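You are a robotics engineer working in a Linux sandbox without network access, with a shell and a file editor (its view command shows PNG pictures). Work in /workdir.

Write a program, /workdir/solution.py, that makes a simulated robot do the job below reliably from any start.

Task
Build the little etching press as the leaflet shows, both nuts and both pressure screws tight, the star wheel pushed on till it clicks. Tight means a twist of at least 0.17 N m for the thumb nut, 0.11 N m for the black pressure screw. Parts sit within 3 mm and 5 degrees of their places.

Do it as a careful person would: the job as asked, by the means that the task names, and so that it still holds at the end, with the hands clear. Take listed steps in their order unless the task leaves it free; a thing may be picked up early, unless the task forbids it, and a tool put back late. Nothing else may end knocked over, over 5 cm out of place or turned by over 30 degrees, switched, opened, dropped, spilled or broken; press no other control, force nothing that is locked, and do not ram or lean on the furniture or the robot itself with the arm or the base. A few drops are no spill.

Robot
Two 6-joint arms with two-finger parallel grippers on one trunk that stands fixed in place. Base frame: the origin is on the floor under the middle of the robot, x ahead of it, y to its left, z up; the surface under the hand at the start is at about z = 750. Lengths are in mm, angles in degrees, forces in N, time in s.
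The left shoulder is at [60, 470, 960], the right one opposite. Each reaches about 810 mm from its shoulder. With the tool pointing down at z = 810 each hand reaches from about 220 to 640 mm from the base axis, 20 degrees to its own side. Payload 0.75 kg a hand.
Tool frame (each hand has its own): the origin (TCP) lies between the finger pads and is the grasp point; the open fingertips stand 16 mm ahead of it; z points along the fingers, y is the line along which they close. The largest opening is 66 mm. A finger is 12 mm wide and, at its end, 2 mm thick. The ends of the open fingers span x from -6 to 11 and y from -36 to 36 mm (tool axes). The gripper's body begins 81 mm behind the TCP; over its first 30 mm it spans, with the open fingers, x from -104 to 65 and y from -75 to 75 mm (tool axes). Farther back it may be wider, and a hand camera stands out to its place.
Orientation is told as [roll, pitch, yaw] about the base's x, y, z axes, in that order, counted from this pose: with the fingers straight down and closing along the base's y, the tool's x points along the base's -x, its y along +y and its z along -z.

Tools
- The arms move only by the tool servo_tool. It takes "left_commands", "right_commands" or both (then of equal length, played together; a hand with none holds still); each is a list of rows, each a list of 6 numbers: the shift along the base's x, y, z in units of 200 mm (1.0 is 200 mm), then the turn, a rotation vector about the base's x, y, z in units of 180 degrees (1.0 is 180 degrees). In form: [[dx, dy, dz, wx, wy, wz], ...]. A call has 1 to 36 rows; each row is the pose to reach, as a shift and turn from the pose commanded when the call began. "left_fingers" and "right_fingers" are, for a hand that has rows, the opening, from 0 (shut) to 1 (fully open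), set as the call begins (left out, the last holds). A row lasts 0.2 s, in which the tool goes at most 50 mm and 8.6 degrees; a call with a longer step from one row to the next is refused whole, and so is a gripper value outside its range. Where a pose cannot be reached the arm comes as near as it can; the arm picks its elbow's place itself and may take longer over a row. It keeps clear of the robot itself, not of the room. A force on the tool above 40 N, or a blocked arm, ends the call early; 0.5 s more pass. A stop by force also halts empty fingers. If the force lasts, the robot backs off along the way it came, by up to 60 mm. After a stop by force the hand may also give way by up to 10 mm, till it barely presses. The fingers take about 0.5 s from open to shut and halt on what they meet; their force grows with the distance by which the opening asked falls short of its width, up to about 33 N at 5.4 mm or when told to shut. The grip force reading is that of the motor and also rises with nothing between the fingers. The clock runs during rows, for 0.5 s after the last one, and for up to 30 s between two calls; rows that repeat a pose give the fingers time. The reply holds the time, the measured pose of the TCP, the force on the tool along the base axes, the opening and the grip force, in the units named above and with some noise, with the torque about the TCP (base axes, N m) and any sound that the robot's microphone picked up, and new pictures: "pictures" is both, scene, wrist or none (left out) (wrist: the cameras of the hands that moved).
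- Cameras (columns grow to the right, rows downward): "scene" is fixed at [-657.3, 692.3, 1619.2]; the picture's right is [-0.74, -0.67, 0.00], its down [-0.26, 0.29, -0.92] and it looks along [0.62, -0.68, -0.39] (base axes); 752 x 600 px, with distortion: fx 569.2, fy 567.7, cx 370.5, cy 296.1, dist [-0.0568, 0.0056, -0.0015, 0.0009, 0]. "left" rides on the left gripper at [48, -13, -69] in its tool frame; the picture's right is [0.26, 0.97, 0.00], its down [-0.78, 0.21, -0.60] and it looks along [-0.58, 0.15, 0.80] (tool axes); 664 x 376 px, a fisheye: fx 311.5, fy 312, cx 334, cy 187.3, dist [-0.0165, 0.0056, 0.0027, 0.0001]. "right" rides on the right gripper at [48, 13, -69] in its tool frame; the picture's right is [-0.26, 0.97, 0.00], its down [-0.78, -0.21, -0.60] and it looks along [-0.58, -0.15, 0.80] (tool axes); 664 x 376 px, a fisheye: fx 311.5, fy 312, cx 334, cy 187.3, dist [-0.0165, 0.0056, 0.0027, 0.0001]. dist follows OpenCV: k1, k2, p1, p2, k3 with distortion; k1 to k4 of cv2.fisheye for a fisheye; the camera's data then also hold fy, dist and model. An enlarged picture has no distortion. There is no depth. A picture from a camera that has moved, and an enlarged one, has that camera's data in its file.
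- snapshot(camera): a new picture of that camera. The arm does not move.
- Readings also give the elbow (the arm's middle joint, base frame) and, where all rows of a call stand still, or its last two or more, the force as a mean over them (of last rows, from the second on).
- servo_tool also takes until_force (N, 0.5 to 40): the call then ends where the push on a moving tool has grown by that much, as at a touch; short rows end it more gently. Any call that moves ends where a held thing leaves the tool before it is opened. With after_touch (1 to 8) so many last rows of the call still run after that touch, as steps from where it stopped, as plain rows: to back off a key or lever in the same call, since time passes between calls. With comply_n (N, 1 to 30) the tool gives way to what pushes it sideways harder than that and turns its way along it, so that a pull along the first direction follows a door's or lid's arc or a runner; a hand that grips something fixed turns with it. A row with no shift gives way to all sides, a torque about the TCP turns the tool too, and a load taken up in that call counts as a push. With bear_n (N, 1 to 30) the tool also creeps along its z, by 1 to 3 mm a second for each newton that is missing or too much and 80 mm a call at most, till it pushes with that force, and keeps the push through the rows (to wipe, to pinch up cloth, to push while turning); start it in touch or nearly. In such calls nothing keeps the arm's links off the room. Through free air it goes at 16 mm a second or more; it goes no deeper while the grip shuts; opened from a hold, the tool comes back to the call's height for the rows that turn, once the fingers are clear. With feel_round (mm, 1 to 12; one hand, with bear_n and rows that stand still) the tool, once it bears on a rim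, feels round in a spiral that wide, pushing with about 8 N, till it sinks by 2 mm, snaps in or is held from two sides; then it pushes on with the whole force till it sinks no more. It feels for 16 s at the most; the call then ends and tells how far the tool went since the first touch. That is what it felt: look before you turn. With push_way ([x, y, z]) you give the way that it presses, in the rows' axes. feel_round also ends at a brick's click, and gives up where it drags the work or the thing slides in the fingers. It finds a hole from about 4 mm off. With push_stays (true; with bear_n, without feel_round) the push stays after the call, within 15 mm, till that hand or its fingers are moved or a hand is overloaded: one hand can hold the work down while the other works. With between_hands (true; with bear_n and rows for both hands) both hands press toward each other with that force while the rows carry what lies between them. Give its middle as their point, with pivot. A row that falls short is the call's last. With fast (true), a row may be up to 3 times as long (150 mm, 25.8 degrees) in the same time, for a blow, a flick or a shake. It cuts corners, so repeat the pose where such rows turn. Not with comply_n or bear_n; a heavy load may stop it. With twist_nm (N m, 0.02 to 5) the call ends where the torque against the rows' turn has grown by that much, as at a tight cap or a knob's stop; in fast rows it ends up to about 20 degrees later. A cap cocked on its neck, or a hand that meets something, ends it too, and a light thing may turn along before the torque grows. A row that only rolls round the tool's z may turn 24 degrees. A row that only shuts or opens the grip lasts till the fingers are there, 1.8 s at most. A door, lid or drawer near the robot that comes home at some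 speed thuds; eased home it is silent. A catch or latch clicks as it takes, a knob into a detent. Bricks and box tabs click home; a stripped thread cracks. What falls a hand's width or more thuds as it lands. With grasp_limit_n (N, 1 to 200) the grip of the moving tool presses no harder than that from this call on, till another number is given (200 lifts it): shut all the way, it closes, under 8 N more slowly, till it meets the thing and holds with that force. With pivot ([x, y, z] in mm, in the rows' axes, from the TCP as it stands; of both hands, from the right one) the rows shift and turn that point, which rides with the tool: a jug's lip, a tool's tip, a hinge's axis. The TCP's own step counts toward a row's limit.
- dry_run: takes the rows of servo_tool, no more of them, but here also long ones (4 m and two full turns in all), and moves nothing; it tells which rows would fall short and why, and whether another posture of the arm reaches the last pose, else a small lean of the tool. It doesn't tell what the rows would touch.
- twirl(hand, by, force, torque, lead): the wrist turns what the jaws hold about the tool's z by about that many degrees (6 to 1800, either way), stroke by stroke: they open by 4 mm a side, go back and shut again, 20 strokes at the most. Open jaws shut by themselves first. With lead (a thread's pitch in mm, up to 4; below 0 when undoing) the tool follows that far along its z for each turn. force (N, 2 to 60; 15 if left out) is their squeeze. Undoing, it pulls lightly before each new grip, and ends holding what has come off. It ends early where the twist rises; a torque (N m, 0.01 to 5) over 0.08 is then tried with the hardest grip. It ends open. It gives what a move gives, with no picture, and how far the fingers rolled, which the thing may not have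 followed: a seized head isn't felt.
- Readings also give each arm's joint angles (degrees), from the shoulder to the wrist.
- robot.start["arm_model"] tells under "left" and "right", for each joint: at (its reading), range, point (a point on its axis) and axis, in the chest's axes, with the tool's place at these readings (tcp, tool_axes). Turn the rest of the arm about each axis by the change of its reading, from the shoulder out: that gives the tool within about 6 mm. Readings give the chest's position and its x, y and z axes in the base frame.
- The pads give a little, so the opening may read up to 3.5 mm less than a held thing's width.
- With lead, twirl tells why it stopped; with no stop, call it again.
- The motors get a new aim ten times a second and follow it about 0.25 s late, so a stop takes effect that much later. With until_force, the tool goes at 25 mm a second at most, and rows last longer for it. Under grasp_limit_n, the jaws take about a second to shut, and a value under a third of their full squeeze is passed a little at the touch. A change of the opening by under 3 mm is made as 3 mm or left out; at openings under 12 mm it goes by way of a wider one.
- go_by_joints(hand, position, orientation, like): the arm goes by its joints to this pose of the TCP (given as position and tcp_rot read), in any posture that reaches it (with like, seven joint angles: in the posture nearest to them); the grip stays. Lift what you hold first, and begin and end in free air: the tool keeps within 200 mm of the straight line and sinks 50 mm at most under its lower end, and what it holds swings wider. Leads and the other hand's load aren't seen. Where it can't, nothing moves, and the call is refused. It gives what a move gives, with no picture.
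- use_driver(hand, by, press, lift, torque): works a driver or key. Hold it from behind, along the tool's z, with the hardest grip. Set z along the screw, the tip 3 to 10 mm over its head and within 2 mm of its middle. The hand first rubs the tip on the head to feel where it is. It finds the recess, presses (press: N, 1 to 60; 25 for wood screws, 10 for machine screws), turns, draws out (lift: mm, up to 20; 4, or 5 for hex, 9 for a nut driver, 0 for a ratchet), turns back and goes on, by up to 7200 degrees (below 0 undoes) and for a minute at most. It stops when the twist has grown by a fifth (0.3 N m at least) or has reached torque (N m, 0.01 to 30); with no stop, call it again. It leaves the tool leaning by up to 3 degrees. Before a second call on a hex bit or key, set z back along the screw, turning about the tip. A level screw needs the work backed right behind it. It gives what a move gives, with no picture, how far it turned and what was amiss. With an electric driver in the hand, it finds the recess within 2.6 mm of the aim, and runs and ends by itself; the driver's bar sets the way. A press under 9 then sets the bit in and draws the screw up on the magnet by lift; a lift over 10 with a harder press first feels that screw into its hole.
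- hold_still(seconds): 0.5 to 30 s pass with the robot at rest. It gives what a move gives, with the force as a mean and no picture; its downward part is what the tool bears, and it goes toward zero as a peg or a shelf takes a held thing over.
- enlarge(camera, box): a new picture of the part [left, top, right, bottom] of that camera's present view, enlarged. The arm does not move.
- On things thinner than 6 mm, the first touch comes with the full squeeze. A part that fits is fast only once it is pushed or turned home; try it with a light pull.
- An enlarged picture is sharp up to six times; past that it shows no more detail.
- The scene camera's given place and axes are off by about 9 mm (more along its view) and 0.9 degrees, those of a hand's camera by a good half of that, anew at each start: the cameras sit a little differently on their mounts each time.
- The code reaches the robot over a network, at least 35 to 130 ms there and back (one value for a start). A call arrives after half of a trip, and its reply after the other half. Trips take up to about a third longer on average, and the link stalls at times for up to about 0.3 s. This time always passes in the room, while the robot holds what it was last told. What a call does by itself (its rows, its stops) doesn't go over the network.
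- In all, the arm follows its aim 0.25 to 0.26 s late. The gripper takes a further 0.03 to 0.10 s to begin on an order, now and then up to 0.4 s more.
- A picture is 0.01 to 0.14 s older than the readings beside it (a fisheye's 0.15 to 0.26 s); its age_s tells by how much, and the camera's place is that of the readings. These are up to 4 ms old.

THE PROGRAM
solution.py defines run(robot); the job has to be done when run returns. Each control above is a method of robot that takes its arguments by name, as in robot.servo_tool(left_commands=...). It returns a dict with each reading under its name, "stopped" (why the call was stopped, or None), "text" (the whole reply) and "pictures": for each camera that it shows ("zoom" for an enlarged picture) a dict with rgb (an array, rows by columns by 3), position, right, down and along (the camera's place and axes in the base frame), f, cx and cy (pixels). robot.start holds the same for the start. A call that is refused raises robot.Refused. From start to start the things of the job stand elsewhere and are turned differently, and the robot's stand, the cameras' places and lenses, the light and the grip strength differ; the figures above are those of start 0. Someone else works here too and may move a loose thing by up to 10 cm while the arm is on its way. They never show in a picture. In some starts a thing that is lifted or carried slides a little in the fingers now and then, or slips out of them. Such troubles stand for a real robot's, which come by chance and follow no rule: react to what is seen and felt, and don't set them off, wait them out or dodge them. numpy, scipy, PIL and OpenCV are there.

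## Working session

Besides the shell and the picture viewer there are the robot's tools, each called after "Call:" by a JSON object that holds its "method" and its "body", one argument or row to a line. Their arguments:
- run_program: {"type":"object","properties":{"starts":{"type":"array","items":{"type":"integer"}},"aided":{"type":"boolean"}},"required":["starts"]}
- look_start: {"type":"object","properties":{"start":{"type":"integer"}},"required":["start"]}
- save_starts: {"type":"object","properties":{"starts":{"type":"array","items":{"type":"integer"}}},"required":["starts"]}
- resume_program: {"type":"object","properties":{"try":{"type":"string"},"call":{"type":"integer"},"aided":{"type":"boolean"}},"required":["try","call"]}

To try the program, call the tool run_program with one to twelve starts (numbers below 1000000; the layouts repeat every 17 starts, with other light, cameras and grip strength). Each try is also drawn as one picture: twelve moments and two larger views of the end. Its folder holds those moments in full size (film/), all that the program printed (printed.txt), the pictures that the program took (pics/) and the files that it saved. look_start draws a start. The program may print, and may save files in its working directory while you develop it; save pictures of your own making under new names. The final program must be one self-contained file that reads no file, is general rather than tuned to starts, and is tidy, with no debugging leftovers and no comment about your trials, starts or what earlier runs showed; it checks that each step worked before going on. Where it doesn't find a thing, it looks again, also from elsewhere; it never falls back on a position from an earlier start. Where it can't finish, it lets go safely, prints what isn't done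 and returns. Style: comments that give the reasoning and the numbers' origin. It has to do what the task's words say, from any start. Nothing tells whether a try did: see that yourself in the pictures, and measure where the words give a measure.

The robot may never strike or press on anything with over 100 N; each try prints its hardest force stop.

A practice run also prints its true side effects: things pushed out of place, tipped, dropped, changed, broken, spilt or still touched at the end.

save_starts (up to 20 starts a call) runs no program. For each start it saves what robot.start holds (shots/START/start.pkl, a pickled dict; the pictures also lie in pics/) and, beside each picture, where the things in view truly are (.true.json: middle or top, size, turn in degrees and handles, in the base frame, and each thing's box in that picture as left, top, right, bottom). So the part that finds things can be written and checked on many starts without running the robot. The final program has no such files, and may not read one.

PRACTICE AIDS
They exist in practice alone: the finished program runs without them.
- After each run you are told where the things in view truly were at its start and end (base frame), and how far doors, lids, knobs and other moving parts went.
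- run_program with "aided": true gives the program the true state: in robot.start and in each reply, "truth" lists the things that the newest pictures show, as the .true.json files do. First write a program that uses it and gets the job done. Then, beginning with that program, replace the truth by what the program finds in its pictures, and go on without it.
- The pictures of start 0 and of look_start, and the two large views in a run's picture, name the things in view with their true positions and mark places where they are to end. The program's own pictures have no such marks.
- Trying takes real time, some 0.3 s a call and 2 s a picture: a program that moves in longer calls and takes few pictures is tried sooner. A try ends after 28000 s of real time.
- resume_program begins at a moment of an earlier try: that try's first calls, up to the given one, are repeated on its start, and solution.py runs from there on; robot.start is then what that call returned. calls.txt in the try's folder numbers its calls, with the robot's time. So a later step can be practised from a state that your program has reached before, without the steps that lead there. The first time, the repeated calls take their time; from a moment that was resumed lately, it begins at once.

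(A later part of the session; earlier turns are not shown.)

Call:
{"method": "run_program", "body": {
  "starts": [119,120,121,122,123,124,125,126,127,128,129,130],
  "aided": true
}}

```text
start 119: the program ran to its end; ended at 3018 s after 1717 calls; force stops 0; side effects: none; picture: runs/054_start119/film.png
truly, at the start (base frame, mm): short bearing block middle [449.0, 49.0, 766.0], turned -59.0 degrees; tall bearing block middle [352.0, 3.0, 773.0], turned 55.0 degrees; guide roller middle [480.0, 190.0, 775.0], turned -90.0 degrees; short bearing block middle [378.0, 246.0, 766.0], turned 168.0 degrees; tall bearing block middle [437.0, -532.0, 763.0], turned 170.0 degrees; guide roller middle [480.0, 255.0, 775.0], turned -90.0 degrees; lower roller middle [485.0, 100.0, 782.0], turned -90.0 degrees; long-shafted roller middle [484.0, -300.0, 782.0], turned -90.0 degrees; little press bed middle [610.0, 180.0, 773.0], turned -90.0 degrees; felt pad middle [385.0, -100.0, 772.0], turned -90.0 degrees; crosshead middle [500.0, -395.0, 773.0], turned -90.0 degrees; thumb nut middle [363.0, -420.0, 767.0], turned 47.0 degrees; thumb nut middle [365.0, -319.0, 767.0], turned 104.0 degrees; black pressure screw middle [417.0, -415.0, 774.0], turned 58.0 degrees; black pressure screw middle [594.0, -508.0, 774.0], turned 44.0 degrees; little star wheel middle [612.0, -345.0, 778.0], turned -90.0 degrees
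truly, at the end (base frame, mm): tall bearing block middle [518.0, -98.0, 852.0], turned -90.0 degrees; guide roller middle [559.0, -26.0, 799.0], turned -90.0 degrees; short bearing block middle [596.0, -98.0, 782.0], turned 90.0 degrees; tall bearing block middle [596.0, -98.0, 852.0], turned 90.0 degrees; guide roller middle [559.0, -170.0, 799.0], turned -90.0 degrees; lower roller middle [558.0, -98.0, 792.0], turned -90.0 degrees; long-shafted roller middle [548.0, -98.0, 835.0], turned -90.0 degrees; little press bed middle [559.0, -98.0, 811.0], turned -90.0 degrees; felt pad middle [559.0, -98.0, 818.0], turned -90.0 degrees; crosshead middle [557.0, -99.0, 873.0], turned 90.0 degrees; thumb nut middle [596.0, -119.0, 884.0], turned 146.0 degrees; thumb nut middle [518.0, -77.0, 884.0], turned -178.0 degrees; black pressure screw middle [596.0, -99.0, 891.0], turned 160.0 degrees; black pressure screw middle [518.0, -99.0, 891.0], turned -49.0 degrees; little star wheel middle [489.0, -98.0, 835.0], turned 90.0 degrees; blue t-shirt middle [542.0, 691.0, 760.0], its own corners (two of the hem, then the upper outer ends) [[342.0, 841.0, 752.0], [365.0, 530.0, 752.0], [655.0, 479.0, 754.0], [639.0, 864.0, 751.0]], the middle of its top edge [650.0, 691.0, 752.0], 56% lying open
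The press is built.

start 120: the program ran to its end; ended at 3330 s after 2073 calls; force stops 0; side effects: none; picture: runs/054_start120/film.png
truly, at the start (base frame, mm): short bearing block middle [370.0, 195.0, 766.0], turned -117.0 degrees; tall bearing block middle [418.0, -37.0, 773.0], turned -103.0 degrees; guide roller middle [480.0, 340.0, 775.0], turned -90.0 degrees; short bearing block middle [549.0, 464.0, 766.0], turned -176.0 degrees; tall bearing block middle [404.0, -283.0, 773.0], turned -76.0 degrees; guide roller middle [480.0, 405.0, 775.0], turned -90.0 degrees; lower roller middle [485.0, 250.0, 782.0], turned -90.0 degrees; long-shafted roller middle [484.0, -150.0, 782.0], turned -90.0 degrees; little press bed middle [610.0, 330.0, 773.0], turned -90.0 degrees; felt pad middle [385.0, 50.0, 772.0], turned -90.0 degrees; crosshead middle [500.0, -245.0, 773.0], turned -90.0 degrees; thumb nut middle [442.0, 46.0, 767.0], turned 15.0 degrees; thumb nut middle [353.0, -42.0, 767.0], turned -89.0 degrees; black pressure screw middle [383.0, -128.0, 774.0], turned -119.0 degrees; black pressure screw middle [670.0, -284.0, 774.0], turned 73.0 degrees; little star wheel middle [612.0, -195.0, 778.0], turned -90.0 degrees
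truly, at the end (base frame, mm): tall bearing block middle [595.0, 49.0, 852.0], turned 89.0 degrees; guide roller middle [556.0, -23.0, 799.0], turned -91.0 degrees; short bearing block middle [517.0, 50.0, 782.0], turned -91.0 degrees; tall bearing block middle [517.0, 50.0, 852.0], turned -91.0 degrees; guide roller middle [557.0, 121.0, 799.0], turned 89.0 degrees; lower roller middle [557.0, 50.0, 792.0], turned 89.0 degrees; long-shafted roller middle [547.0, 50.0, 835.0], turned -91.0 degrees; little press bed middle [555.0, 49.0, 811.0], turned -92.0 degrees; felt pad middle [556.0, 49.0, 818.0], turned -91.0 degrees; crosshead middle [556.0, 50.0, 873.0], turned 90.0 degrees; thumb nut middle [517.0, 71.0, 884.0], turned -154.0 degrees; thumb nut middle [595.0, 28.0, 884.0], turned -47.0 degrees; black pressure screw middle [517.0, 50.0, 891.0], turned 82.0 degrees; black pressure screw middle [595.0, 49.0, 891.0], turned 158.0 degrees; little star wheel middle [488.0, 51.0, 835.0], turned 89.0 degrees
The press is built.

start 121: the program ran to its end; ended at 2546 s after 1365 calls; force stops 0; side effects: none; picture: runs/054_start121/film.png
truly, at the start (base frame, mm): short bearing block middle [323.0, 189.0, 766.0], turned -3.0 degrees; tall bearing block middle [245.0, -200.0, 773.0], turned 62.0 degrees; guide roller middle [380.0, 390.0, 775.0], turned -90.0 degrees; short bearing block middle [294.0, 376.0, 766.0], turned 104.0 degrees; tall bearing block middle [265.0, 14.0, 773.0], turned 177.0 degrees; guide roller middle [380.0, 455.0, 775.0], turned -90.0 degrees; lower roller middle [385.0, 300.0, 782.0], turned -90.0 degrees; long-shafted roller middle [384.0, -100.0, 782.0], turned -90.0 degrees; little press bed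 middle [510.0, 380.0, 773.0], turned -90.0 degrees; felt pad middle [285.0, 100.0, 772.0], turned -90.0 degrees; crosshead middle [400.0, -195.0, 773.0], turned -90.0 degrees; thumb nut middle [250.0, -266.0, 767.0], turned -4.0 degrees; thumb nut middle [294.0, -56.0, 767.0], turned 1.0 degrees; black pressure screw middle [334.0, -253.0, 774.0], turned 146.0 degrees; black pressure screw middle [503.0, -316.0, 774.0], turned -135.0 degrees; little star wheel middle [583.0, -173.0, 771.0], turned 0.0 degrees
truly, at the end (base frame, mm): tall bearing block middle [418.0, 100.0, 852.0], turned -90.0 degrees; short bearing block middle [496.0, 99.0, 782.0], turned -90.0 degrees; tall bearing block middle [496.0, 100.0, 852.0], turned 90.0 degrees; guide roller middle [456.0, 172.0, 799.0], turned -90.0 degrees; lower roller middle [458.0, 100.0, 792.0], turned 90.0 degrees; long-shafted roller middle [448.0, 100.0, 835.0], turned -90.0 degrees; little press bed middle [457.0, 99.0, 811.0], turned -90.0 degrees; felt pad middle [458.0, 99.0, 818.0], turned 90.0 degrees; crosshead middle [457.0, 100.0, 873.0], turned 90.0 degrees; thumb nut middle [418.0, 121.0, 884.0], turned -107.0 degrees; thumb nut middle [496.0, 79.0, 884.0], turned -27.0 degrees; black pressure screw middle [496.0, 100.0, 891.0], turned -104.0 degrees; black pressure screw middle [418.0, 100.0, 891.0], turned -88.0 degrees; little star wheel middle [389.0, 100.0, 835.0], turned -90.0 degrees
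The press is built.

start 122: the program ran to its end; ended at 2156 s after 1190 calls; force stops 0; side effects: none; picture: runs/054_start122/film.png
truly, at the start (base frame, mm): short bearing block middle [386.0, 51.0, 766.0], turned -38.0 degrees; tall bearing block middle [402.0, -533.0, 763.0], turned -4.0 degrees; guide roller middle [380.0, 190.0, 775.0], turned -90.0 degrees; short bearing block middle [303.0, 241.0, 766.0], turned 135.0 degrees; tall bearing block middle [262.0, -461.0, 773.0], turned -70.0 degrees; guide roller middle [380.0, 255.0, 775.0], turned -90.0 degrees; lower roller middle [385.0, 100.0, 782.0], turned -90.0 degrees; long-shafted roller middle [384.0, -300.0, 782.0], turned -90.0 degrees; little press bed middle [510.0, 180.0, 773.0], turned -90.0 degrees; felt pad middle [285.0, -100.0, 772.0], turned -90.0 degrees; crosshead middle [400.0, -395.0, 773.0], turned -90.0 degrees; thumb nut middle [242.0, -226.0, 767.0], turned 60.0 degrees; thumb nut middle [291.0, -191.0, 767.0], turned -103.0 degrees; black pressure screw middle [413.0, -487.0, 775.0], turned 117.0 degrees; black pressure screw middle [536.0, -251.0, 775.0], turned -16.0 degrees; little star wheel middle [583.0, -412.0, 771.0], turned 7.0 degrees
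truly, at the end (base frame, mm): tall bearing block middle [496.0, -99.0, 852.0], turned -90.0 degrees; guide roller middle [457.0, -171.0, 799.0], turned -90.0 degrees; short bearing block middle [418.0, -99.0, 782.0], turned -90.0 degrees; tall bearing block middle [418.0, -99.0, 852.0], turned -90.0 degrees; guide roller middle [458.0, -27.0, 799.0], turned 90.0 degrees; lower roller middle [456.0, -99.0, 792.0], turned -90.0 degrees; long-shafted roller middle [448.0, -98.0, 835.0], turned -90.0 degrees; little press bed middle [457.0, -99.0, 811.0], turned -91.0 degrees; felt pad middle [457.0, -97.0, 818.0], turned 90.0 degrees; crosshead middle [458.0, -98.0, 873.0], turned -90.0 degrees; thumb nut middle [418.0, -78.0, 884.0], turned 117.0 degrees; thumb nut middle [496.0, -120.0, 884.0], turned -120.0 degrees; black pressure screw middle [497.0, -98.0, 891.0], turned -139.0 degrees; black pressure screw middle [419.0, -98.0, 891.0], turned -58.0 degrees; little star wheel middle [390.0, -98.0, 835.0], turned 90.0 degrees; blue t-shirt middle [442.0, 691.0, 760.0], its own corners (two of the hem, then the upper outer ends) [[242.0, 842.0, 752.0], [265.0, 530.0, 752.0], [555.0, 479.0, 754.0], [539.0, 864.0, 751.0]], the middle of its top edge [550.0, 691.0, 752.0], 56% lying open
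The press is built.

start 123: the program ran to its end; ended at 2452 s after 1333 calls; force stops 0; side effects: none; picture: runs/054_start123/film.png
truly, at the start (base frame, mm): short bearing block middle [316.0, -9.0, 766.0], turned 178.0 degrees; tall bearing block middle [307.0, -431.0, 773.0], turned 57.0 degrees; guide roller middle [430.0, 140.0, 775.0], turned -90.0 degrees; short bearing block middle [418.0, 288.0, 756.0], turned 82.0 degrees; tall bearing block middle [404.0, -174.0, 773.0], turned 118.0 degrees; guide roller middle [430.0, 205.0, 775.0], turned -90.0 degrees; lower roller middle [435.0, 50.0, 782.0], turned -90.0 degrees; long-shafted roller middle [435.0, -350.0, 782.0], turned -90.0 degrees; little press bed middle [560.0, 130.0, 773.0], turned -90.0 degrees; felt pad middle [335.0, -150.0, 772.0], turned -90.0 degrees; crosshead middle [450.0, -445.0, 773.0], turned -90.0 degrees; thumb nut middle [383.0, -278.0, 767.0], turned 75.0 degrees; thumb nut middle [306.0, -507.0, 767.0], turned -109.0 degrees; black pressure screw middle [277.0, -574.0, 764.0], turned -144.0 degrees; black pressure screw middle [482.0, -561.0, 766.0], turned -158.0 degrees; little star wheel middle [562.0, -395.0, 778.0], turned -90.0 degrees
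truly, at the end (base frame, mm): tall bearing block middle [548.0, -149.0, 852.0], turned -90.0 degrees; guide roller middle [510.0, -221.0, 799.0], turned 90.0 degrees; short bearing block middle [470.0, -148.0, 782.0], turned -90.0 degrees; tall bearing block middle [470.0, -149.0, 852.0], turned -90.0 degrees; lower roller middle [509.0, -148.0, 792.0], turned -90.0 degrees; long-shafted roller middle [500.0, -149.0, 835.0], turned -90.0 degrees; little press bed middle [510.0, -151.0, 811.0], turned -89.0 degrees; felt pad middle [510.0, -150.0, 818.0], turned -89.0 degrees; crosshead middle [509.0, -148.0, 873.0], turned -90.0 degrees; thumb nut middle [470.0, -128.0, 884.0], turned 42.0 degrees; thumb nut middle [548.0, -170.0, 884.0], turned -142.0 degrees; black pressure screw middle [470.0, -148.0, 891.0], turned -92.0 degrees; black pressure screw middle [548.0, -148.0, 891.0], turned -164.0 degrees; little star wheel middle [442.0, -149.0, 835.0], turned 90.0 degrees; blue t-shirt middle [492.0, 641.0, 760.0], its own corners (two of the hem, then the upper outer ends) [[292.0, 792.0, 752.0], [315.0, 480.0, 752.0], [604.0, 429.0, 754.0], [589.0, 814.0, 751.0]], the middle of its top edge [600.0, 642.0, 752.0], 56% lying open
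The press is built.

start 124: the program ran to its end; ended at 2823 s after 1833 calls; force stops 0; side effects: none; picture: runs/054_start124/film.png
truly, at the start (base frame, mm): short bearing block middle [343.0, 143.0, 766.0], turned -9.0 degrees; tall bearing block middle [365.0, -444.0, 759.0], turned 39.0 degrees; guide roller middle [480.0, 290.0, 775.0], turned -90.0 degrees; short bearing block middle [371.0, 341.0, 766.0], turned -78.0 degrees; tall bearing block middle [469.0, -155.0, 773.0], turned 23.0 degrees; guide roller middle [480.0, 355.0, 775.0], turned -90.0 degrees; lower roller middle [485.0, 200.0, 782.0], turned -90.0 degrees; long-shafted roller middle [484.0, -200.0, 782.0], turned -90.0 degrees; little press bed middle [610.0, 280.0, 773.0], turned -90.0 degrees; felt pad middle [385.0, 0.0, 772.0], turned -90.0 degrees; crosshead middle [500.0, -295.0, 773.0], turned -90.0 degrees; thumb nut middle [458.0, -397.0, 767.0], turned 167.0 degrees; thumb nut middle [441.0, -110.0, 767.0], turned 156.0 degrees; black pressure screw middle [625.0, -423.0, 774.0], turned -124.0 degrees; black pressure screw middle [575.0, -150.0, 774.0], turned -91.0 degrees; little star wheel middle [632.0, -332.0, 778.0], turned -178.0 degrees
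truly, at the end (base frame, mm): tall bearing block middle [597.0, -2.0, 852.0], turned 89.0 degrees; guide roller middle [558.0, 71.0, 799.0], turned -91.0 degrees; short bearing block middle [519.0, 0.0, 782.0], turned 89.0 degrees; tall bearing block middle [519.0, -1.0, 852.0], turned 89.0 degrees; guide roller middle [556.0, -73.0, 799.0], turned -91.0 degrees; lower roller middle [558.0, -1.0, 792.0], turned -91.0 degrees; long-shafted roller middle [549.0, -1.0, 835.0], turned -91.0 degrees; little press bed middle [557.0, -1.0, 811.0], turned -90.0 degrees; felt pad middle [557.0, -1.0, 818.0], turned -91.0 degrees; crosshead middle [557.0, -2.0, 873.0], turned -91.0 degrees; thumb nut middle [596.0, -23.0, 884.0], turned -176.0 degrees; thumb nut middle [519.0, 20.0, 884.0], turned -176.0 degrees; black pressure screw middle [596.0, -3.0, 891.0], turned 179.0 degrees; black pressure screw middle [518.0, -1.0, 891.0], turned -166.0 degrees; little star wheel middle [490.0, 0.0, 835.0], turned 89.0 degrees; blue t-shirt middle [542.0, 791.0, 760.0], its own corners (two of the hem, then the upper outer ends) [[342.0, 941.0, 752.0], [365.0, 630.0, 752.0], [655.0, 579.0, 754.0], [639.0, 964.0, 751.0]], the middle of its top edge [650.0, 791.0, 752.0], 56% lying open
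The press is built.

start 125: the program ran to its end; ended at 2137 s after 1182 calls; force stops 0; side effects: none; picture: runs/054_start125/film.png
truly, at the start (base frame, mm): short bearing block middle [392.0, 25.0, 766.0], turned 6.0 degrees; tall bearing block middle [298.0, -453.0, 773.0], turned 166.0 degrees; guide roller middle [380.0, 190.0, 775.0], turned -90.0 degrees; short bearing block middle [258.0, 254.0, 766.0], turned -108.0 degrees; tall bearing block middle [244.0, -510.0, 773.0], turned -144.0 degrees; guide roller middle [380.0, 255.0, 775.0], turned -90.0 degrees; lower roller middle [385.0, 100.0, 782.0], turned -90.0 degrees; long-shafted roller middle [385.0, -300.0, 782.0], turned -90.0 degrees; little press bed middle [510.0, 180.0, 773.0], turned -90.0 degrees; felt pad middle [285.0, -100.0, 772.0], turned -90.0 degrees; crosshead middle [400.0, -395.0, 773.0], turned -90.0 degrees; thumb nut middle [309.0, -367.0, 767.0], turned -70.0 degrees; thumb nut middle [360.0, -174.0, 767.0], turned 144.0 degrees; black pressure screw middle [381.0, -225.0, 774.0], turned -99.0 degrees; black pressure screw middle [532.0, -493.0, 774.0], turned -54.0 degrees; little star wheel middle [515.0, -271.0, 778.0], turned 87.0 degrees
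truly, at the end (base frame, mm): short bearing block middle [496.0, -100.0, 782.0], turned 90.0 degrees; tall bearing block middle [495.0, -101.0, 852.0], turned 90.0 degrees; guide roller middle [457.0, -28.0, 799.0], turned 90.0 degrees; tall bearing block middle [417.0, -101.0, 852.0], turned 90.0 degrees; guide roller middle [456.0, -173.0, 799.0], turned -90.0 degrees; lower roller middle [458.0, -100.0, 792.0], turned -90.0 degrees; long-shafted roller middle [447.0, -101.0, 835.0], turned -90.0 degrees; little press bed middle [456.0, -101.0, 811.0], turned -90.0 degrees; felt pad middle [457.0, -101.0, 818.0], turned 90.0 degrees; crosshead middle [457.0, -99.0, 873.0], turned -90.0 degrees; thumb nut middle [417.0, -79.0, 884.0], turned -87.0 degrees; thumb nut middle [495.0, -121.0, 884.0], turned 127.0 degrees; black pressure screw middle [418.0, -99.0, 891.0], turned 173.0 degrees; little star wheel middle [389.0, -101.0, 835.0], turned -90.0 degrees; blue t-shirt middle [442.0, 691.0, 760.0], its own corners (two of the hem, then the upper outer ends) [[242.0, 842.0, 752.0], [265.0, 530.0, 752.0], [554.0, 479.0, 754.0], [539.0, 864.0, 751.0]], the middle of its top edge [550.0, 692.0, 752.0], 56% lying open
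The press is built.

start 126: the program ran to its end; ended at 2495 s after 1376 calls; force stops 0; side effects: none; picture: runs/054_start126/film.png
truly, at the start (base frame, mm): short bearing block middle [351.0, 79.0, 766.0], turned 121.0 degrees; tall bearing block middle [328.0, -115.0, 773.0], turned 153.0 degrees; guide roller middle [380.0, 290.0, 775.0], turned -90.0 degrees; short bearing block middle [452.0, 241.0, 766.0], turned -20.0 degrees; tall bearing block middle [413.0, -409.0, 773.0], turned -33.0 degrees; guide roller middle [380.0, 355.0, 775.0], turned -90.0 degrees; lower roller middle [385.0, 200.0, 782.0], turned -90.0 degrees; long-shafted roller middle [385.0, -200.0, 782.0], turned -90.0 degrees; little press bed middle [510.0, 280.0, 773.0], turned -90.0 degrees; felt pad middle [285.0, 0.0, 772.0], turned -90.0 degrees; crosshead middle [400.0, -295.0, 773.0], turned -90.0 degrees; thumb nut middle [522.0, -430.0, 759.0], turned 13.0 degrees; thumb nut middle [326.0, -365.0, 767.0], turned 139.0 degrees; black pressure screw middle [229.0, -479.0, 764.0], turned 84.0 degrees; black pressure screw middle [486.0, -349.0, 774.0], turned -50.0 degrees; little star wheel middle [512.0, -245.0, 778.0], turned -90.0 degrees
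truly, at the end (base frame, mm): short bearing block middle [419.0, 1.0, 782.0], turned 90.0 degrees; tall bearing block middle [497.0, 1.0, 852.0], turned 90.0 degrees; guide roller middle [457.0, -71.0, 799.0], turned -90.0 degrees; tall bearing block middle [419.0, 1.0, 852.0], turned -90.0 degrees; guide roller middle [459.0, 73.0, 799.0], turned 90.0 degrees; lower roller middle [458.0, 1.0, 792.0], turned 90.0 degrees; long-shafted roller middle [449.0, 1.0, 835.0], turned -90.0 degrees; little press bed middle [457.0, 1.0, 811.0], turned 89.0 degrees; felt pad middle [458.0, 0.0, 818.0], turned -91.0 degrees; crosshead middle [457.0, 0.0, 873.0], turned 90.0 degrees; thumb nut middle [497.0, -20.0, 884.0], turned 55.0 degrees; thumb nut middle [419.0, 22.0, 884.0], turned -58.0 degrees; black pressure screw middle [418.0, 0.0, 891.0], turned 15.0 degrees; black pressure screw middle [496.0, 0.0, 891.0], turned 155.0 degrees; little star wheel middle [391.0, 1.0, 835.0], turned -91.0 degrees; blue t-shirt middle [442.0, 791.0, 760.0], its own corners (two of the hem, then the upper outer ends) [[242.0, 942.0, 752.0], [265.0, 630.0, 752.0], [554.0, 579.0, 754.0], [539.0, 964.0, 751.0]], the middle of its top edge [550.0, 792.0, 752.0], 56% lying open
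The press is built.

start 127: the program ran to its end; ended at 2194 s after 1254 calls; force stops 0; side effects: none; picture: runs/054_start127/film.png
truly, at the start (base frame, mm): short bearing block middle [405.0, 246.0, 766.0], turned 46.0 degrees; tall bearing block middle [257.0, -260.0, 773.0], turned -129.0 degrees; guide roller middle [380.0, 390.0, 775.0], turned -90.0 degrees; short bearing block middle [284.0, 451.0, 766.0], turned 25.0 degrees; tall bearing block middle [412.0, -258.0, 773.0], turned -35.0 degrees; guide roller middle [380.0, 455.0, 775.0], turned -90.0 degrees; lower roller middle [385.0, 300.0, 782.0], turned -90.0 degrees; long-shafted roller middle [384.0, -100.0, 782.0], turned -90.0 degrees; little press bed middle [510.0, 380.0, 773.0], turned -90.0 degrees; felt pad middle [285.0, 100.0, 772.0], turned -90.0 degrees; crosshead middle [400.0, -195.0, 773.0], turned -90.0 degrees; thumb nut middle [330.0, 3.0, 767.0], turned 143.0 degrees; thumb nut middle [246.0, -75.0, 767.0], turned -72.0 degrees; black pressure screw middle [286.0, -185.0, 774.0], turned -176.0 degrees; black pressure screw middle [499.0, -257.0, 774.0], turned -179.0 degrees; little star wheel middle [512.0, -145.0, 778.0], turned -90.0 degrees
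truly, at the end (base frame, mm): tall bearing block middle [418.0, 98.0, 852.0], turned 90.0 degrees; short bearing block middle [496.0, 98.0, 782.0], turned 90.0 degrees; tall bearing block middle [496.0, 98.0, 852.0], turned -90.0 degrees; guide roller middle [458.0, 170.0, 799.0], turned -90.0 degrees; lower roller middle [458.0, 98.0, 792.0], turned 90.0 degrees; long-shafted roller middle [447.0, 99.0, 835.0], turned -90.0 degrees; little press bed middle [457.0, 99.0, 811.0], turned 89.0 degrees; felt pad middle [457.0, 98.0, 818.0], turned 89.0 degrees; crosshead middle [457.0, 98.0, 873.0], turned -90.0 degrees; thumb nut middle [419.0, 119.0, 884.0], turned 130.0 degrees; thumb nut middle [496.0, 77.0, 884.0], turned -146.0 degrees; black pressure screw middle [496.0, 97.0, 891.0], turned -175.0 degrees; black pressure screw middle [418.0, 98.0, 891.0], turned 168.0 degrees; little star wheel middle [389.0, 99.0, 835.0], turned 90.0 degrees
The press is built.

start 128: the program ran to its end; ended at 2357 s after 1350 calls; force stops 0; side effects: none; picture: runs/054_start128/film.png
truly, at the start (base frame, mm): short bearing block middle [414.0, 277.0, 766.0], turned 147.0 degrees; tall bearing block middle [327.0, 32.0, 773.0], turned -133.0 degrees; guide roller middle [430.0, 440.0, 775.0], turned -90.0 degrees; short bearing block middle [468.0, 542.0, 766.0], turned -141.0 degrees; tall bearing block middle [287.0, 232.0, 772.0], turned -179.0 degrees; guide roller middle [430.0, 505.0, 775.0], turned -90.0 degrees; lower roller middle [435.0, 350.0, 782.0], turned -90.0 degrees; long-shafted roller middle [434.0, -50.0, 782.0], turned -90.0 degrees; little press bed middle [560.0, 430.0, 773.0], turned -90.0 degrees; felt pad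 middle [335.0, 150.0, 772.0], turned -90.0 degrees; crosshead middle [450.0, -145.0, 773.0], turned -90.0 degrees; thumb nut middle [385.0, 48.0, 767.0], turned -178.0 degrees; thumb nut middle [329.0, -282.0, 762.0], turned 178.0 degrees; black pressure screw middle [315.0, -155.0, 774.0], turned -71.0 degrees; black pressure screw middle [710.0, -212.0, 760.0], turned -72.0 degrees; little star wheel middle [562.0, -95.0, 778.0], turned -90.0 degrees
truly, at the end (base frame, mm): short bearing block middle [468.0, 150.0, 782.0], turned 89.0 degrees; tall bearing block middle [468.0, 150.0, 852.0], turned 90.0 degrees; guide roller middle [507.0, 77.0, 799.0], turned 90.0 degrees; tall bearing block middle [546.0, 150.0, 852.0], turned -90.0 degrees; guide roller middle [507.0, 221.0, 799.0], turned -90.0 degrees; lower roller middle [507.0, 150.0, 792.0], turned -91.0 degrees; long-shafted roller middle [497.0, 150.0, 835.0], turned -91.0 degrees; little press bed middle [506.0, 149.0, 811.0], turned -91.0 degrees; felt pad middle [508.0, 151.0, 818.0], turned 89.0 degrees; crosshead middle [507.0, 150.0, 873.0], turned 90.0 degrees; thumb nut middle [546.0, 128.0, 884.0], turned -39.0 degrees; thumb nut middle [469.0, 171.0, 884.0], turned -46.0 degrees; black pressure screw middle [546.0, 150.0, 891.0], turned -174.0 degrees; black pressure screw middle [468.0, 151.0, 891.0], turned -150.0 degrees; little star wheel middle [438.0, 151.0, 835.0], turned 89.0 degrees
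The press is built.

start 129: the program ran to its end; ended at 2470 s after 1390 calls; force stops 0; side effects: none; picture: runs/054_start129/film.png
truly, at the start (base frame, mm): short bearing block middle [349.0, 241.0, 766.0], turned 136.0 degrees; tall bearing block middle [289.0, -69.0, 773.0], turned -107.0 degrees; guide roller middle [430.0, 440.0, 775.0], turned -90.0 degrees; short bearing block middle [343.0, 445.0, 766.0], turned -84.0 degrees; tall bearing block middle [483.0, -288.0, 759.0], turned -42.0 degrees; guide roller middle [430.0, 505.0, 775.0], turned -90.0 degrees; lower roller middle [435.0, 350.0, 782.0], turned -90.0 degrees; long-shafted roller middle [434.0, -50.0, 782.0], turned -90.0 degrees; little press bed middle [560.0, 430.0, 773.0], turned -90.0 degrees; felt pad middle [335.0, 150.0, 772.0], turned -90.0 degrees; crosshead middle [450.0, -145.0, 773.0], turned -90.0 degrees; thumb nut middle [394.0, -244.0, 767.0], turned -174.0 degrees; thumb nut middle [345.0, -171.0, 767.0], turned -115.0 degrees; black pressure screw middle [349.0, 37.0, 774.0], turned 141.0 degrees; black pressure screw middle [533.0, -80.0, 774.0], turned -103.0 degrees; little star wheel middle [600.0, -241.0, 778.0], turned 175.0 degrees
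truly, at the end (base frame, mm): tall bearing block middle [547.0, 148.0, 852.0], turned -90.0 degrees; guide roller middle [508.0, 220.0, 799.0], turned -90.0 degrees; short bearing block middle [547.0, 148.0, 782.0], turned 90.0 degrees; tall bearing block middle [469.0, 148.0, 852.0], turned 90.0 degrees; lower roller middle [508.0, 148.0, 792.0], turned 90.0 degrees; long-shafted roller middle [499.0, 148.0, 835.0], turned -90.0 degrees; little press bed middle [508.0, 148.0, 811.0], turned -90.0 degrees; felt pad middle [508.0, 148.0, 818.0], turned 90.0 degrees; crosshead middle [507.0, 148.0, 873.0], turned 90.0 degrees; thumb nut middle [469.0, 170.0, 884.0], turned 115.0 degrees; thumb nut middle [547.0, 127.0, 884.0], turned 167.0 degrees; black pressure screw middle [546.0, 148.0, 891.0], turned 66.0 degrees; black pressure screw middle [468.0, 148.0, 891.0], turned -140.0 degrees; little star wheel middle [441.0, 148.0, 835.0], turned 90.0 degrees
The press is built.

start 130: the program ran to its end; ended at 3062 s after 1708 calls; force stops 0; side effects: none; picture: runs/054_start130/film.png
truly, at the start (base frame, mm): short bearing block middle [338.0, 270.0, 766.0], turned -14.0 degrees; tall bearing block middle [313.0, 11.0, 773.0], turned 149.0 degrees; guide roller middle [380.0, 440.0, 775.0], turned -90.0 degrees; short bearing block middle [274.0, 496.0, 766.0], turned 4.0 degrees; tall bearing block middle [254.0, -38.0, 773.0], turned 74.0 degrees; guide roller middle [380.0, 505.0, 775.0], turned -90.0 degrees; lower roller middle [385.0, 350.0, 782.0], turned -90.0 degrees; long-shafted roller middle [385.0, -50.0, 782.0], turned -90.0 degrees; little press bed middle [510.0, 430.0, 773.0], turned -90.0 degrees; felt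 pad middle [285.0, 150.0, 772.0], turned -90.0 degrees; crosshead middle [400.0, -145.0, 773.0], turned -90.0 degrees; thumb nut middle [312.0, -289.0, 757.0], turned 78.0 degrees; thumb nut middle [398.0, -283.0, 757.0], turned 173.0 degrees; black pressure screw middle [439.0, -292.0, 764.0], turned -88.0 degrees; black pressure screw middle [485.0, -207.0, 775.0], turned 79.0 degrees; little star wheel middle [512.0, -95.0, 778.0], turned -90.0 degrees
truly, at the end (base frame, mm): tall bearing block middle [418.0, 149.0, 852.0], turned 90.0 degrees; guide roller middle [458.0, 77.0, 799.0], turned 90.0 degrees; short bearing block middle [418.0, 149.0, 782.0], turned 90.0 degrees; tall bearing block middle [496.0, 149.0, 852.0], turned -90.0 degrees; guide roller middle [458.0, 221.0, 799.0], turned -90.0 degrees; lower roller middle [459.0, 149.0, 792.0], turned -90.0 degrees; long-shafted roller middle [448.0, 148.0, 835.0], turned -90.0 degrees; little press bed middle [457.0, 149.0, 811.0], turned 90.0 degrees; felt pad middle [458.0, 149.0, 818.0], turned 90.0 degrees; crosshead middle [457.0, 149.0, 873.0], turned 90.0 degrees; thumb nut middle [418.0, 169.0, 884.0], turned -9.0 degrees; thumb nut middle [496.0, 128.0, 884.0], turned 151.0 degrees; black pressure screw middle [418.0, 149.0, 891.0], turned -74.0 degrees; black pressure screw middle [496.0, 149.0, 891.0], turned 140.0 degrees; little star wheel middle [389.0, 148.0, 835.0], turned 90.0 degrees
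The press is built.
```

```bash
cd /workdir/runs; for d in 054_start*; do echo "== $d"; grep -E "TROUBLE|no way|dry run|centred|rocked|hold |LOSE|lose" $d/notes.txt | grep -v adrift | cut -c1-170; done
```

```text
== 054_start119
105| TROUBLE the short bearing block is not where it was
133| TROUBLE the left arm was stopped: stopped in row 4 (left hand): the held thing left the tool; the commanded pose is now the measured one
147|   centred ['bed'] 2 1.48 0.48
153|   centred ['felt'] 1 0.22 0.07
154|   centred ['bed', 'felt'] 0 1.4 0.36
162| TROUBLE the tall bearing block lies otherwise than was planned for
189|   centred ['bed', 'felt'] 1 1.97 1.15
191| TROUBLE the pressure screw does not go in
192| TROUBLE the pressure screw does not go in
192| TROUBLE the pressure screw does not go in
206| TROUBLE the pressure screw does not go in
224| hold 0 inf 1.02
224|     rocked [12. -0.  0.] 3.5 -2.25 snap 19.7 [-4.   9.3 -4.8]
232|   centred ['bed', 'felt'] 1 1.67 0.42
== 054_start120
121|   centred ['bed'] 1 0.99 0.38
127|   centred ['felt'] 1 0.8 0.18
137|   centred ['bed', 'felt'] 2 1.22 0.82
157| TROUBLE the left arm was stopped: stopped in row 11 (left hand): the held thing left the tool; the commanded pose is now the measured one
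164| TROUBLE the left arm was stopped: stopped in row 4 (left hand): the held thing left the tool; the commanded pose is now the measured one
200|   centred ['bed', 'felt'] 2 2.13 1.17
202| TROUBLE the pressure screw does not go in
202| TROUBLE the pressure screw does not go in
203| TROUBLE the pressure screw does not go in
204| TROUBLE the pressure screw does not go in
246| hold 9 1.04 40.13
246|     rocked [20.   -0.31  0.  ] 2 -2.87  19.5 [-16.1   2.8  -1.3]
247|     rocked [23.95 -3.38  0.  ] 2 -3.54 snap 19.5 [-19.4   2.8  -2.1]
250|   centred ['bed', 'felt'] 0 1.11 0.96
== 054_start121
113|   centred ['bed'] 1 0.37 0.06
116|   centred ['felt'] 0 0.73 0.53
118|   centred ['bed', 'felt'] 0 1.09 0.7
125| TROUBLE the tall bearing block does not go in
138| TROUBLE the left arm was stopped: stopped in row 7 (left hand): the held thing left the tool; the commanded pose is now the measured one
156|   centred ['bed', 'felt'] 0 0.59 0.34
157| TROUBLE the pressure screw does not go in
187| hold 30 0.83 33.85
187|     rocked [20.   -0.02  0.  ] 2 -1.3  19.6 [-17.5   0.4  -5.3]
187|     rocked [24.   -0.02  0.  ] 2 -3.46 snap 19.6 [-21.5   0.4  -5.1]
197|   centred ['bed', 'felt'] 1 1.9 0.38
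== 054_start122
123|   centred ['bed'] 1 0.42 0.58
126|   centred ['felt'] 0 1.16 0.66
128|   centred ['bed', 'felt'] 0 1.29 0.36
157|   centred ['bed', 'felt'] 0 1.4 0.76
159| TROUBLE the pressure screw is not where it was
161| TROUBLE the pressure screw does not go in
184| hold 33 0.97 37.13
184|     rocked [20.   -0.03  0.  ] 2 -3.17 snap 19.7 [-16.1   0.9  -0.2]
189|   centred ['bed', 'felt'] 0 1.71 0.59
== 054_start123
121|   centred ['bed'] 1 1.08 0.35
127|   centred ['felt'] 1 1.18 0.12
132|   centred ['bed', 'felt'] 1 1.48 1.26
160|   centred ['bed', 'felt'] 0 1.59 1.43
183| hold 0 inf 1.02
183|     rocked [12.  0.  0.] 3.5 -1.12  19.5 [-11.4  -3.7   2.4]
184|     rocked [14.4  0.   0. ] 3.5 -1.84  19.8 [-12.3  -3.3   1.5]
184|     rocked [14.4  0.   0. ] 5.5 -3.14  20.0 [-13.6  -4.    0.1]
186| hold 0 inf 1.02
187|     rocked [14.4  0.   0. ] 3.5 -3.19  19.5 [-13.4  -4.1   1.6]
187|     rocked [14.4  0.   0. ] 5.5 -5.2  19.8 [-10.7  -2.7   2.3]
187|     rocked [16.8  0.   0. ] 3.5 -4.56  19.8 [-17.   -4.9   1.8]
188| hold 0 inf 1.02
189|     rocked [14.4  0.   0. ] 5.5 -3.62  19.8 [-10.3   1.6   1.8]
189|     rocked [16.8  0.   0. ] 3.5 -3.57 snap 19.8 [-11.1   3.1   0.2]
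193|   centred ['bed', 'felt'] 0 1.86 1.08
== 054_start124
138|   centred ['bed'] 1 0.64 0.53
141|   centred ['felt'] 0 0.57 0.42
142|   centred ['bed', 'felt'] 0 0.44 0.24
180|   centred ['bed', 'felt'] 0 1.83 1.18
217| hold 27 0.79 30.24
217|     rocked [20.07  3.64 -0.  ] 2 -4.7 snap 19.4 [-11.6   6.5  -4.4]
221|   centred ['bed', 'felt'] 0 1.09 0.73
== 054_start125
9| no way [ -4.92 -15.03 109.64   0.    80.48 -93.53] [ 15.67 -32.38 137.67 -37.68  63.55 -81.49]
110|   centred ['bed'] 2 0.8 0.26
113|   centred ['felt'] 0 0.73 0.12
115|   centred ['bed', 'felt'] 0 1.09 0.3
143|   centred ['bed', 'felt'] 0 1.32 0.42
166| hold 39 0.91 36.73
166|     rocked [20.   -0.04  0.  ] 2 -2.12  19.6 [-17.8   3.3  -6.3]
167|     rocked [24.   -0.05  0.  ] 2 -2.55 snap 19.6 [-21.8   3.6  -6.4]
172|   centred ['bed', 'felt'] 0 0.74 0.32
== 054_start126
117|   centred ['bed'] 1 0.36 0.02
119|   centred ['felt'] 0 0.78 0.52
126|   centred ['bed', 'felt'] 1 1.17 0.6
142| TROUBLE the thumb nut lies otherwise than was planned for
159|   centred ['bed', 'felt'] 0 1.03 0.91
189| hold 148 0.19 16.68
189|     rocked [20.01  2.9  -0.  ] 2 -2.22  19.6 [-17.7  -5.5  -0.8]
189|     rocked [24.04  6.88 -0.  ] 2 -3.41 snap 19.6 [-22.   -8.5  -2.4]
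194|   centred ['bed', 'felt'] 0 1.05 0.65
== 054_start127
119|   centred ['bed'] 1 0.53 0.33
126|   centred ['felt'] 0 1.29 0.6
128|   centred ['bed', 'felt'] 0 1.35 0.1
164|   centred ['bed', 'felt'] 0 1.02 0.33
192| hold 37 0.83 33.85
192|     rocked [20.   -0.05  0.  ] 2 -0.77  19.6 [-19.4   1.4  -5.3]
193|     rocked [24.   -0.06  0.  ] 2 -2.51 snap 19.6 [-21.1   1.5  -4.9]
206|   centred ['bed', 'felt'] 1 1.04 0.5
== 054_start128
143|   centred ['bed'] 1 0.68 0.47
146|   centred ['felt'] 0 0.9 0.79
147|   centred ['bed', 'felt'] 0 0.92 0.42
175|   centred ['bed', 'felt'] 0 1.48 0.8
212| hold 1 2.22 55.34
212|     rocked [20.   -0.16  0.  ] 2 -2.13  19.6 [-18.    3.9   0.4]
213|     rocked [24.   -0.19  0.  ] 2 -3.97  19.5 [-20.6   2.7  -1.2]
213|     rocked [24.   -0.19  0.  ] 4 -6.56 snap 19.9 [-18.4   2.1  -1.4]
225|   centred ['bed', 'felt'] 2 1.54 0.69
== 054_start129
112|   centred ['bed'] 1 0.1 0.12
118|   centred ['felt'] 1 0.6 0.35
119|   centred ['bed', 'felt'] 0 0.81 0.39
141| TROUBLE the crosshead does not go in
162|   centred ['bed', 'felt'] 0 0.94 0.24
166| TROUBLE the pressure screw does not go in
203| hold 3 2.34 55.34
204|     rocked [20.   -0.06  0.  ] 2 -2.35  19.5 [-21.1   4.4   1.4]
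204|     rocked [24.   -0.07  0.  ] 2 -4.25 snap 19.5 [-21.    5.1   0.9]
210|   centred ['bed', 'felt'] 0 0.95 0.37
== 054_start130
170|   centred ['bed'] 1 1.38 0.19
180|   centred ['felt'] 2 0.28 0.24
186|   centred ['bed', 'felt'] 1 1.52 0.63
205| TROUBLE the thumb nut is not where it was
210| TROUBLE the fingers do not get to their place
230|   centred ['bed', 'felt'] 0 1.15 0.33
250| hold 2 1.76 51.72
250|     rocked [20.   -0.01  0.  ] 2 -2.76 snap 19.5 [-19.2   1.   -0.1]
261|   centred ['bed', 'felt'] 1 0.98 0.03
```

```bash
cd /workdir; cat src/85_threads.py; ls runs/054_start119 | grep -v '^k' | head -40
```

```text
# ---------------------------------------------------------------------------------------------
# Nuts and screws. The arms seldom reach far enough to stand upright over them, so the hand leans
# and swings round the thread's axis, in strokes as long as its joints allow.
# ---------------------------------------------------------------------------------------------
def longest_stroke(bench, part, shuffle):
    """The arm, and the tool poses of its clockwise stroke in the part's axes, 4 degrees apart. After a
    failure, `shuffle` lets another of the good ones win."""
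    site, width, options = bench.site(part), part.kind.widths[0], []
    for arm in bench.arms:
        for grip in pinches([part.kind.rim * Z], Y, np.arange(0, 68, 7.5), 6):
            stroke = turn(Z, -np.arange(0, 720, 4)) @ grip
            tools = part.T @ stroke
            q = arm.joints(tools)
            ok = (strain(q) < 1) & np.r_[True, abs(np.diff(q, axis=0)).max(1) < 12]
            backed = arm.joints(tools @ pose(-BACK * Z))
            ok &= (strain(backed) < 1.5) & (abs(backed - q).max(1) < 50)
            for back, spare in ((0, 0), (0, 14), (BACK, 14)):
                ok[ok] = site.room(arm, tools[ok] @ pose(-back * Z), width + spare) > 0
            ends = np.flatnonzero(~np.r_[False, ok, False])
            k = np.diff(ends).argmax()
            # A camera under the hand sees little of the press; one straight overhead cannot tell the height.
            slant = angle(at(grip, arm.mount()[:3, 3]) - part.kind.rim * Z, Z)
            merit = np.diff(ends)[k] * (1 + .3 * min(grip[2, 0], 0)) * min(1, .6 + slant / 90) - angle(grip[:3, 2], -Z) / 15
            if np.diff(ends)[k] > 6:
                options.append((merit * (1 + .3 * np.sin(shuffle * len(options))), arm, stroke[ends[k]:ends[k + 1] - 1]))
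    note('strokes', [4 * len(o[2]) for o in options])  # DEV
    if not options:
        raise Trouble(f'no hand has room to turn the {part.kind.name}')
    return max(options, key=lambda option: option[0])[1:]


def twist(arm, tools, limit):
    """Turns through these poses, a row each. True if the twist rose by limit N m on the way."""
    try:
        arm.trace(tools, rest=0, learn=0, twist_nm=limit)
        return False
    except Trouble as trouble:
        if 'torque' not in str(trouble):
            raise
        return True


def upright(part):
    """Stands the part's estimate straight. Its head is seen best; but as long as the thread has not
    taken, it may lean, and then only its foot is on the axis."""
    point = part.kind.rim * Z * (angle(part.T[:3, 2], Z) < 4)
    part.T = pose(at(part.T, point) - point)
    return part.T


def swing_back(arm, part, stroke):
    """Opens the fingers and takes them back to the beginning of the stroke."""
    arm.set_fingers(part.kind.widths[0] + 14)
    tools = part.T @ stroke
    i = length(tools[:, :3, :3] - arm.tool()[:3, :3]).sum(1).argmin()
    arm.trace(tools[[*range(i - 1, 0, -2), 0]], rest=4)


def screw_down(bench, arm, stroke, part, depth, tight):
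    """Runs the part down to about that height, in quick strokes that stop when the twist rises. Two slow
    strokes then tighten it to 0.3 N m, about where the pads slip, and a third has to feel a fifth more
    than `tight`. Returns with the fingers open round it."""
    width, limits = part.kind.widths[0], []
    grasp(bench, arm, part, stroke[0], width)
    arm.held = part.grip = None
    turned, mark = 0, part.T[2, 3]
    for n in range(150):
        pressed, limit = pose(-2 * Z) @ upright(part), limits.pop(0) if limits else None
        a0 = arm.tool()  # DEV
        if limit:
            stopped = twist(arm, pressed @ turn(Z, -np.arange(1, 23)) @ stroke[0], limit)
        else:
            stopped = twist(arm, pressed @ stroke[2::2], .12)
        note('STR', n, limit, stopped, 'went', int(length(as_step(inv(a0) @ arm.tool())[3:])), 'z', part.T[2, 3], 'off', at(arm.tool(), FINGERTIP - 6 * Z) - at(part.T, part.kind.rim * Z), 'Tz', arm.reply[arm.name + '_wrist_torque'][2], arm.width)  # DEV
        swing_back(arm, part, stroke)
        if not locate(bench, arm, part, 2) or n % 6 == 5 and not (bench.track_frame(arm) and locate(bench, arm, part, 2)):
            raise Trouble(f'the {part.kind.name} cannot be made out')
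        height, turned = upright(part)[2, 3], turned + 4 * len(stroke)
        if stopped and height < depth + 2:
            if limit and not limits:
                return
            limits = limits if limit else [.3, .3, 1.2 * tight]
        if height < mark - .8:
            turned, mark = 0, height
        if turned > 1000 + 30 * len(stroke) and not limits:     # near three turns, and no progress
            raise Trouble(f'the {part.kind.name} does not go down its thread')
        shut_at(arm, part.T @ stroke[0], width)
    raise Trouble(f'the {part.kind.name} does not get tight')


def take_stock(bench, arm, part):
    """After trouble on a thread: frees the hand, and looks where the frame and the part are now."""
    if length(at(arm.tool(), FINGERTIP) - part.middle()) < 40:
        let_go(arm, part.kind.widths[0] + 4)
    bench.track_frame(arm, insist=True)
    if not find_again(bench, arm, part):
        part.seated = False
        bench.lose(part)


def bushes(bench):
    """Where a screw can be stood up: in the wooden bushes that are empty."""
    return [p.T @ pose(5.1 * Z) for p in bench.of(BUSH) if not any(s.covers(p.middle())[0] for s in bench.of(SCREW))]


def fasten(bench, kind, start, depth, tight):
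    """Sets a nut or screw on its thread at `start` and screws it down."""
    shelves = bushes(bench) if kind is SCREW else []
    part, arm = install(bench, kind, [start], shelves), None
    for tries in range(12):
        try:
            if arm and part.seated:
                take_stock(bench, arm, part)
                if tries % 2 == 0 and part.T[2, 3] > start.home[2, 3] - .5:     # the thread does not take: set it on anew
                    part.seated = False
            if not part.seated:
                part = install(bench, kind, [start], shelves, part=part)
            upright(part)
            arm, stroke = longest_stroke(bench, part, tries)
            note('STROKE', arm.name, 4 * len(stroke), 'lean', angle(stroke[0][:3, 2], -Z), 't', arm.reply['t'])  # DEV
            screw_down(bench, arm, stroke, part, depth, tight)
            let_go(arm, kind.widths[0])
            bench.track_frame(arm)
            return
        except Trouble as trouble:
            note('TROUBLE', trouble)  # DEV
    raise Trouble(f'the {kind.name} is not tight')
calls.txt
film
film.png
fits.pkl
notes.txt
pics
printed.txt
s0.pkl
s1.pkl
s10.pkl
s11.pkl
s12.pkl
s13.pkl
s14.pkl
s15.pkl
s16.pkl
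s17.pkl
s18.pkl
s19.pkl
s2.pkl
s3.pkl
s4.pkl
s5.pkl
s6.pkl
s7.pkl
s8.pkl
s9.pkl
solution.py
```

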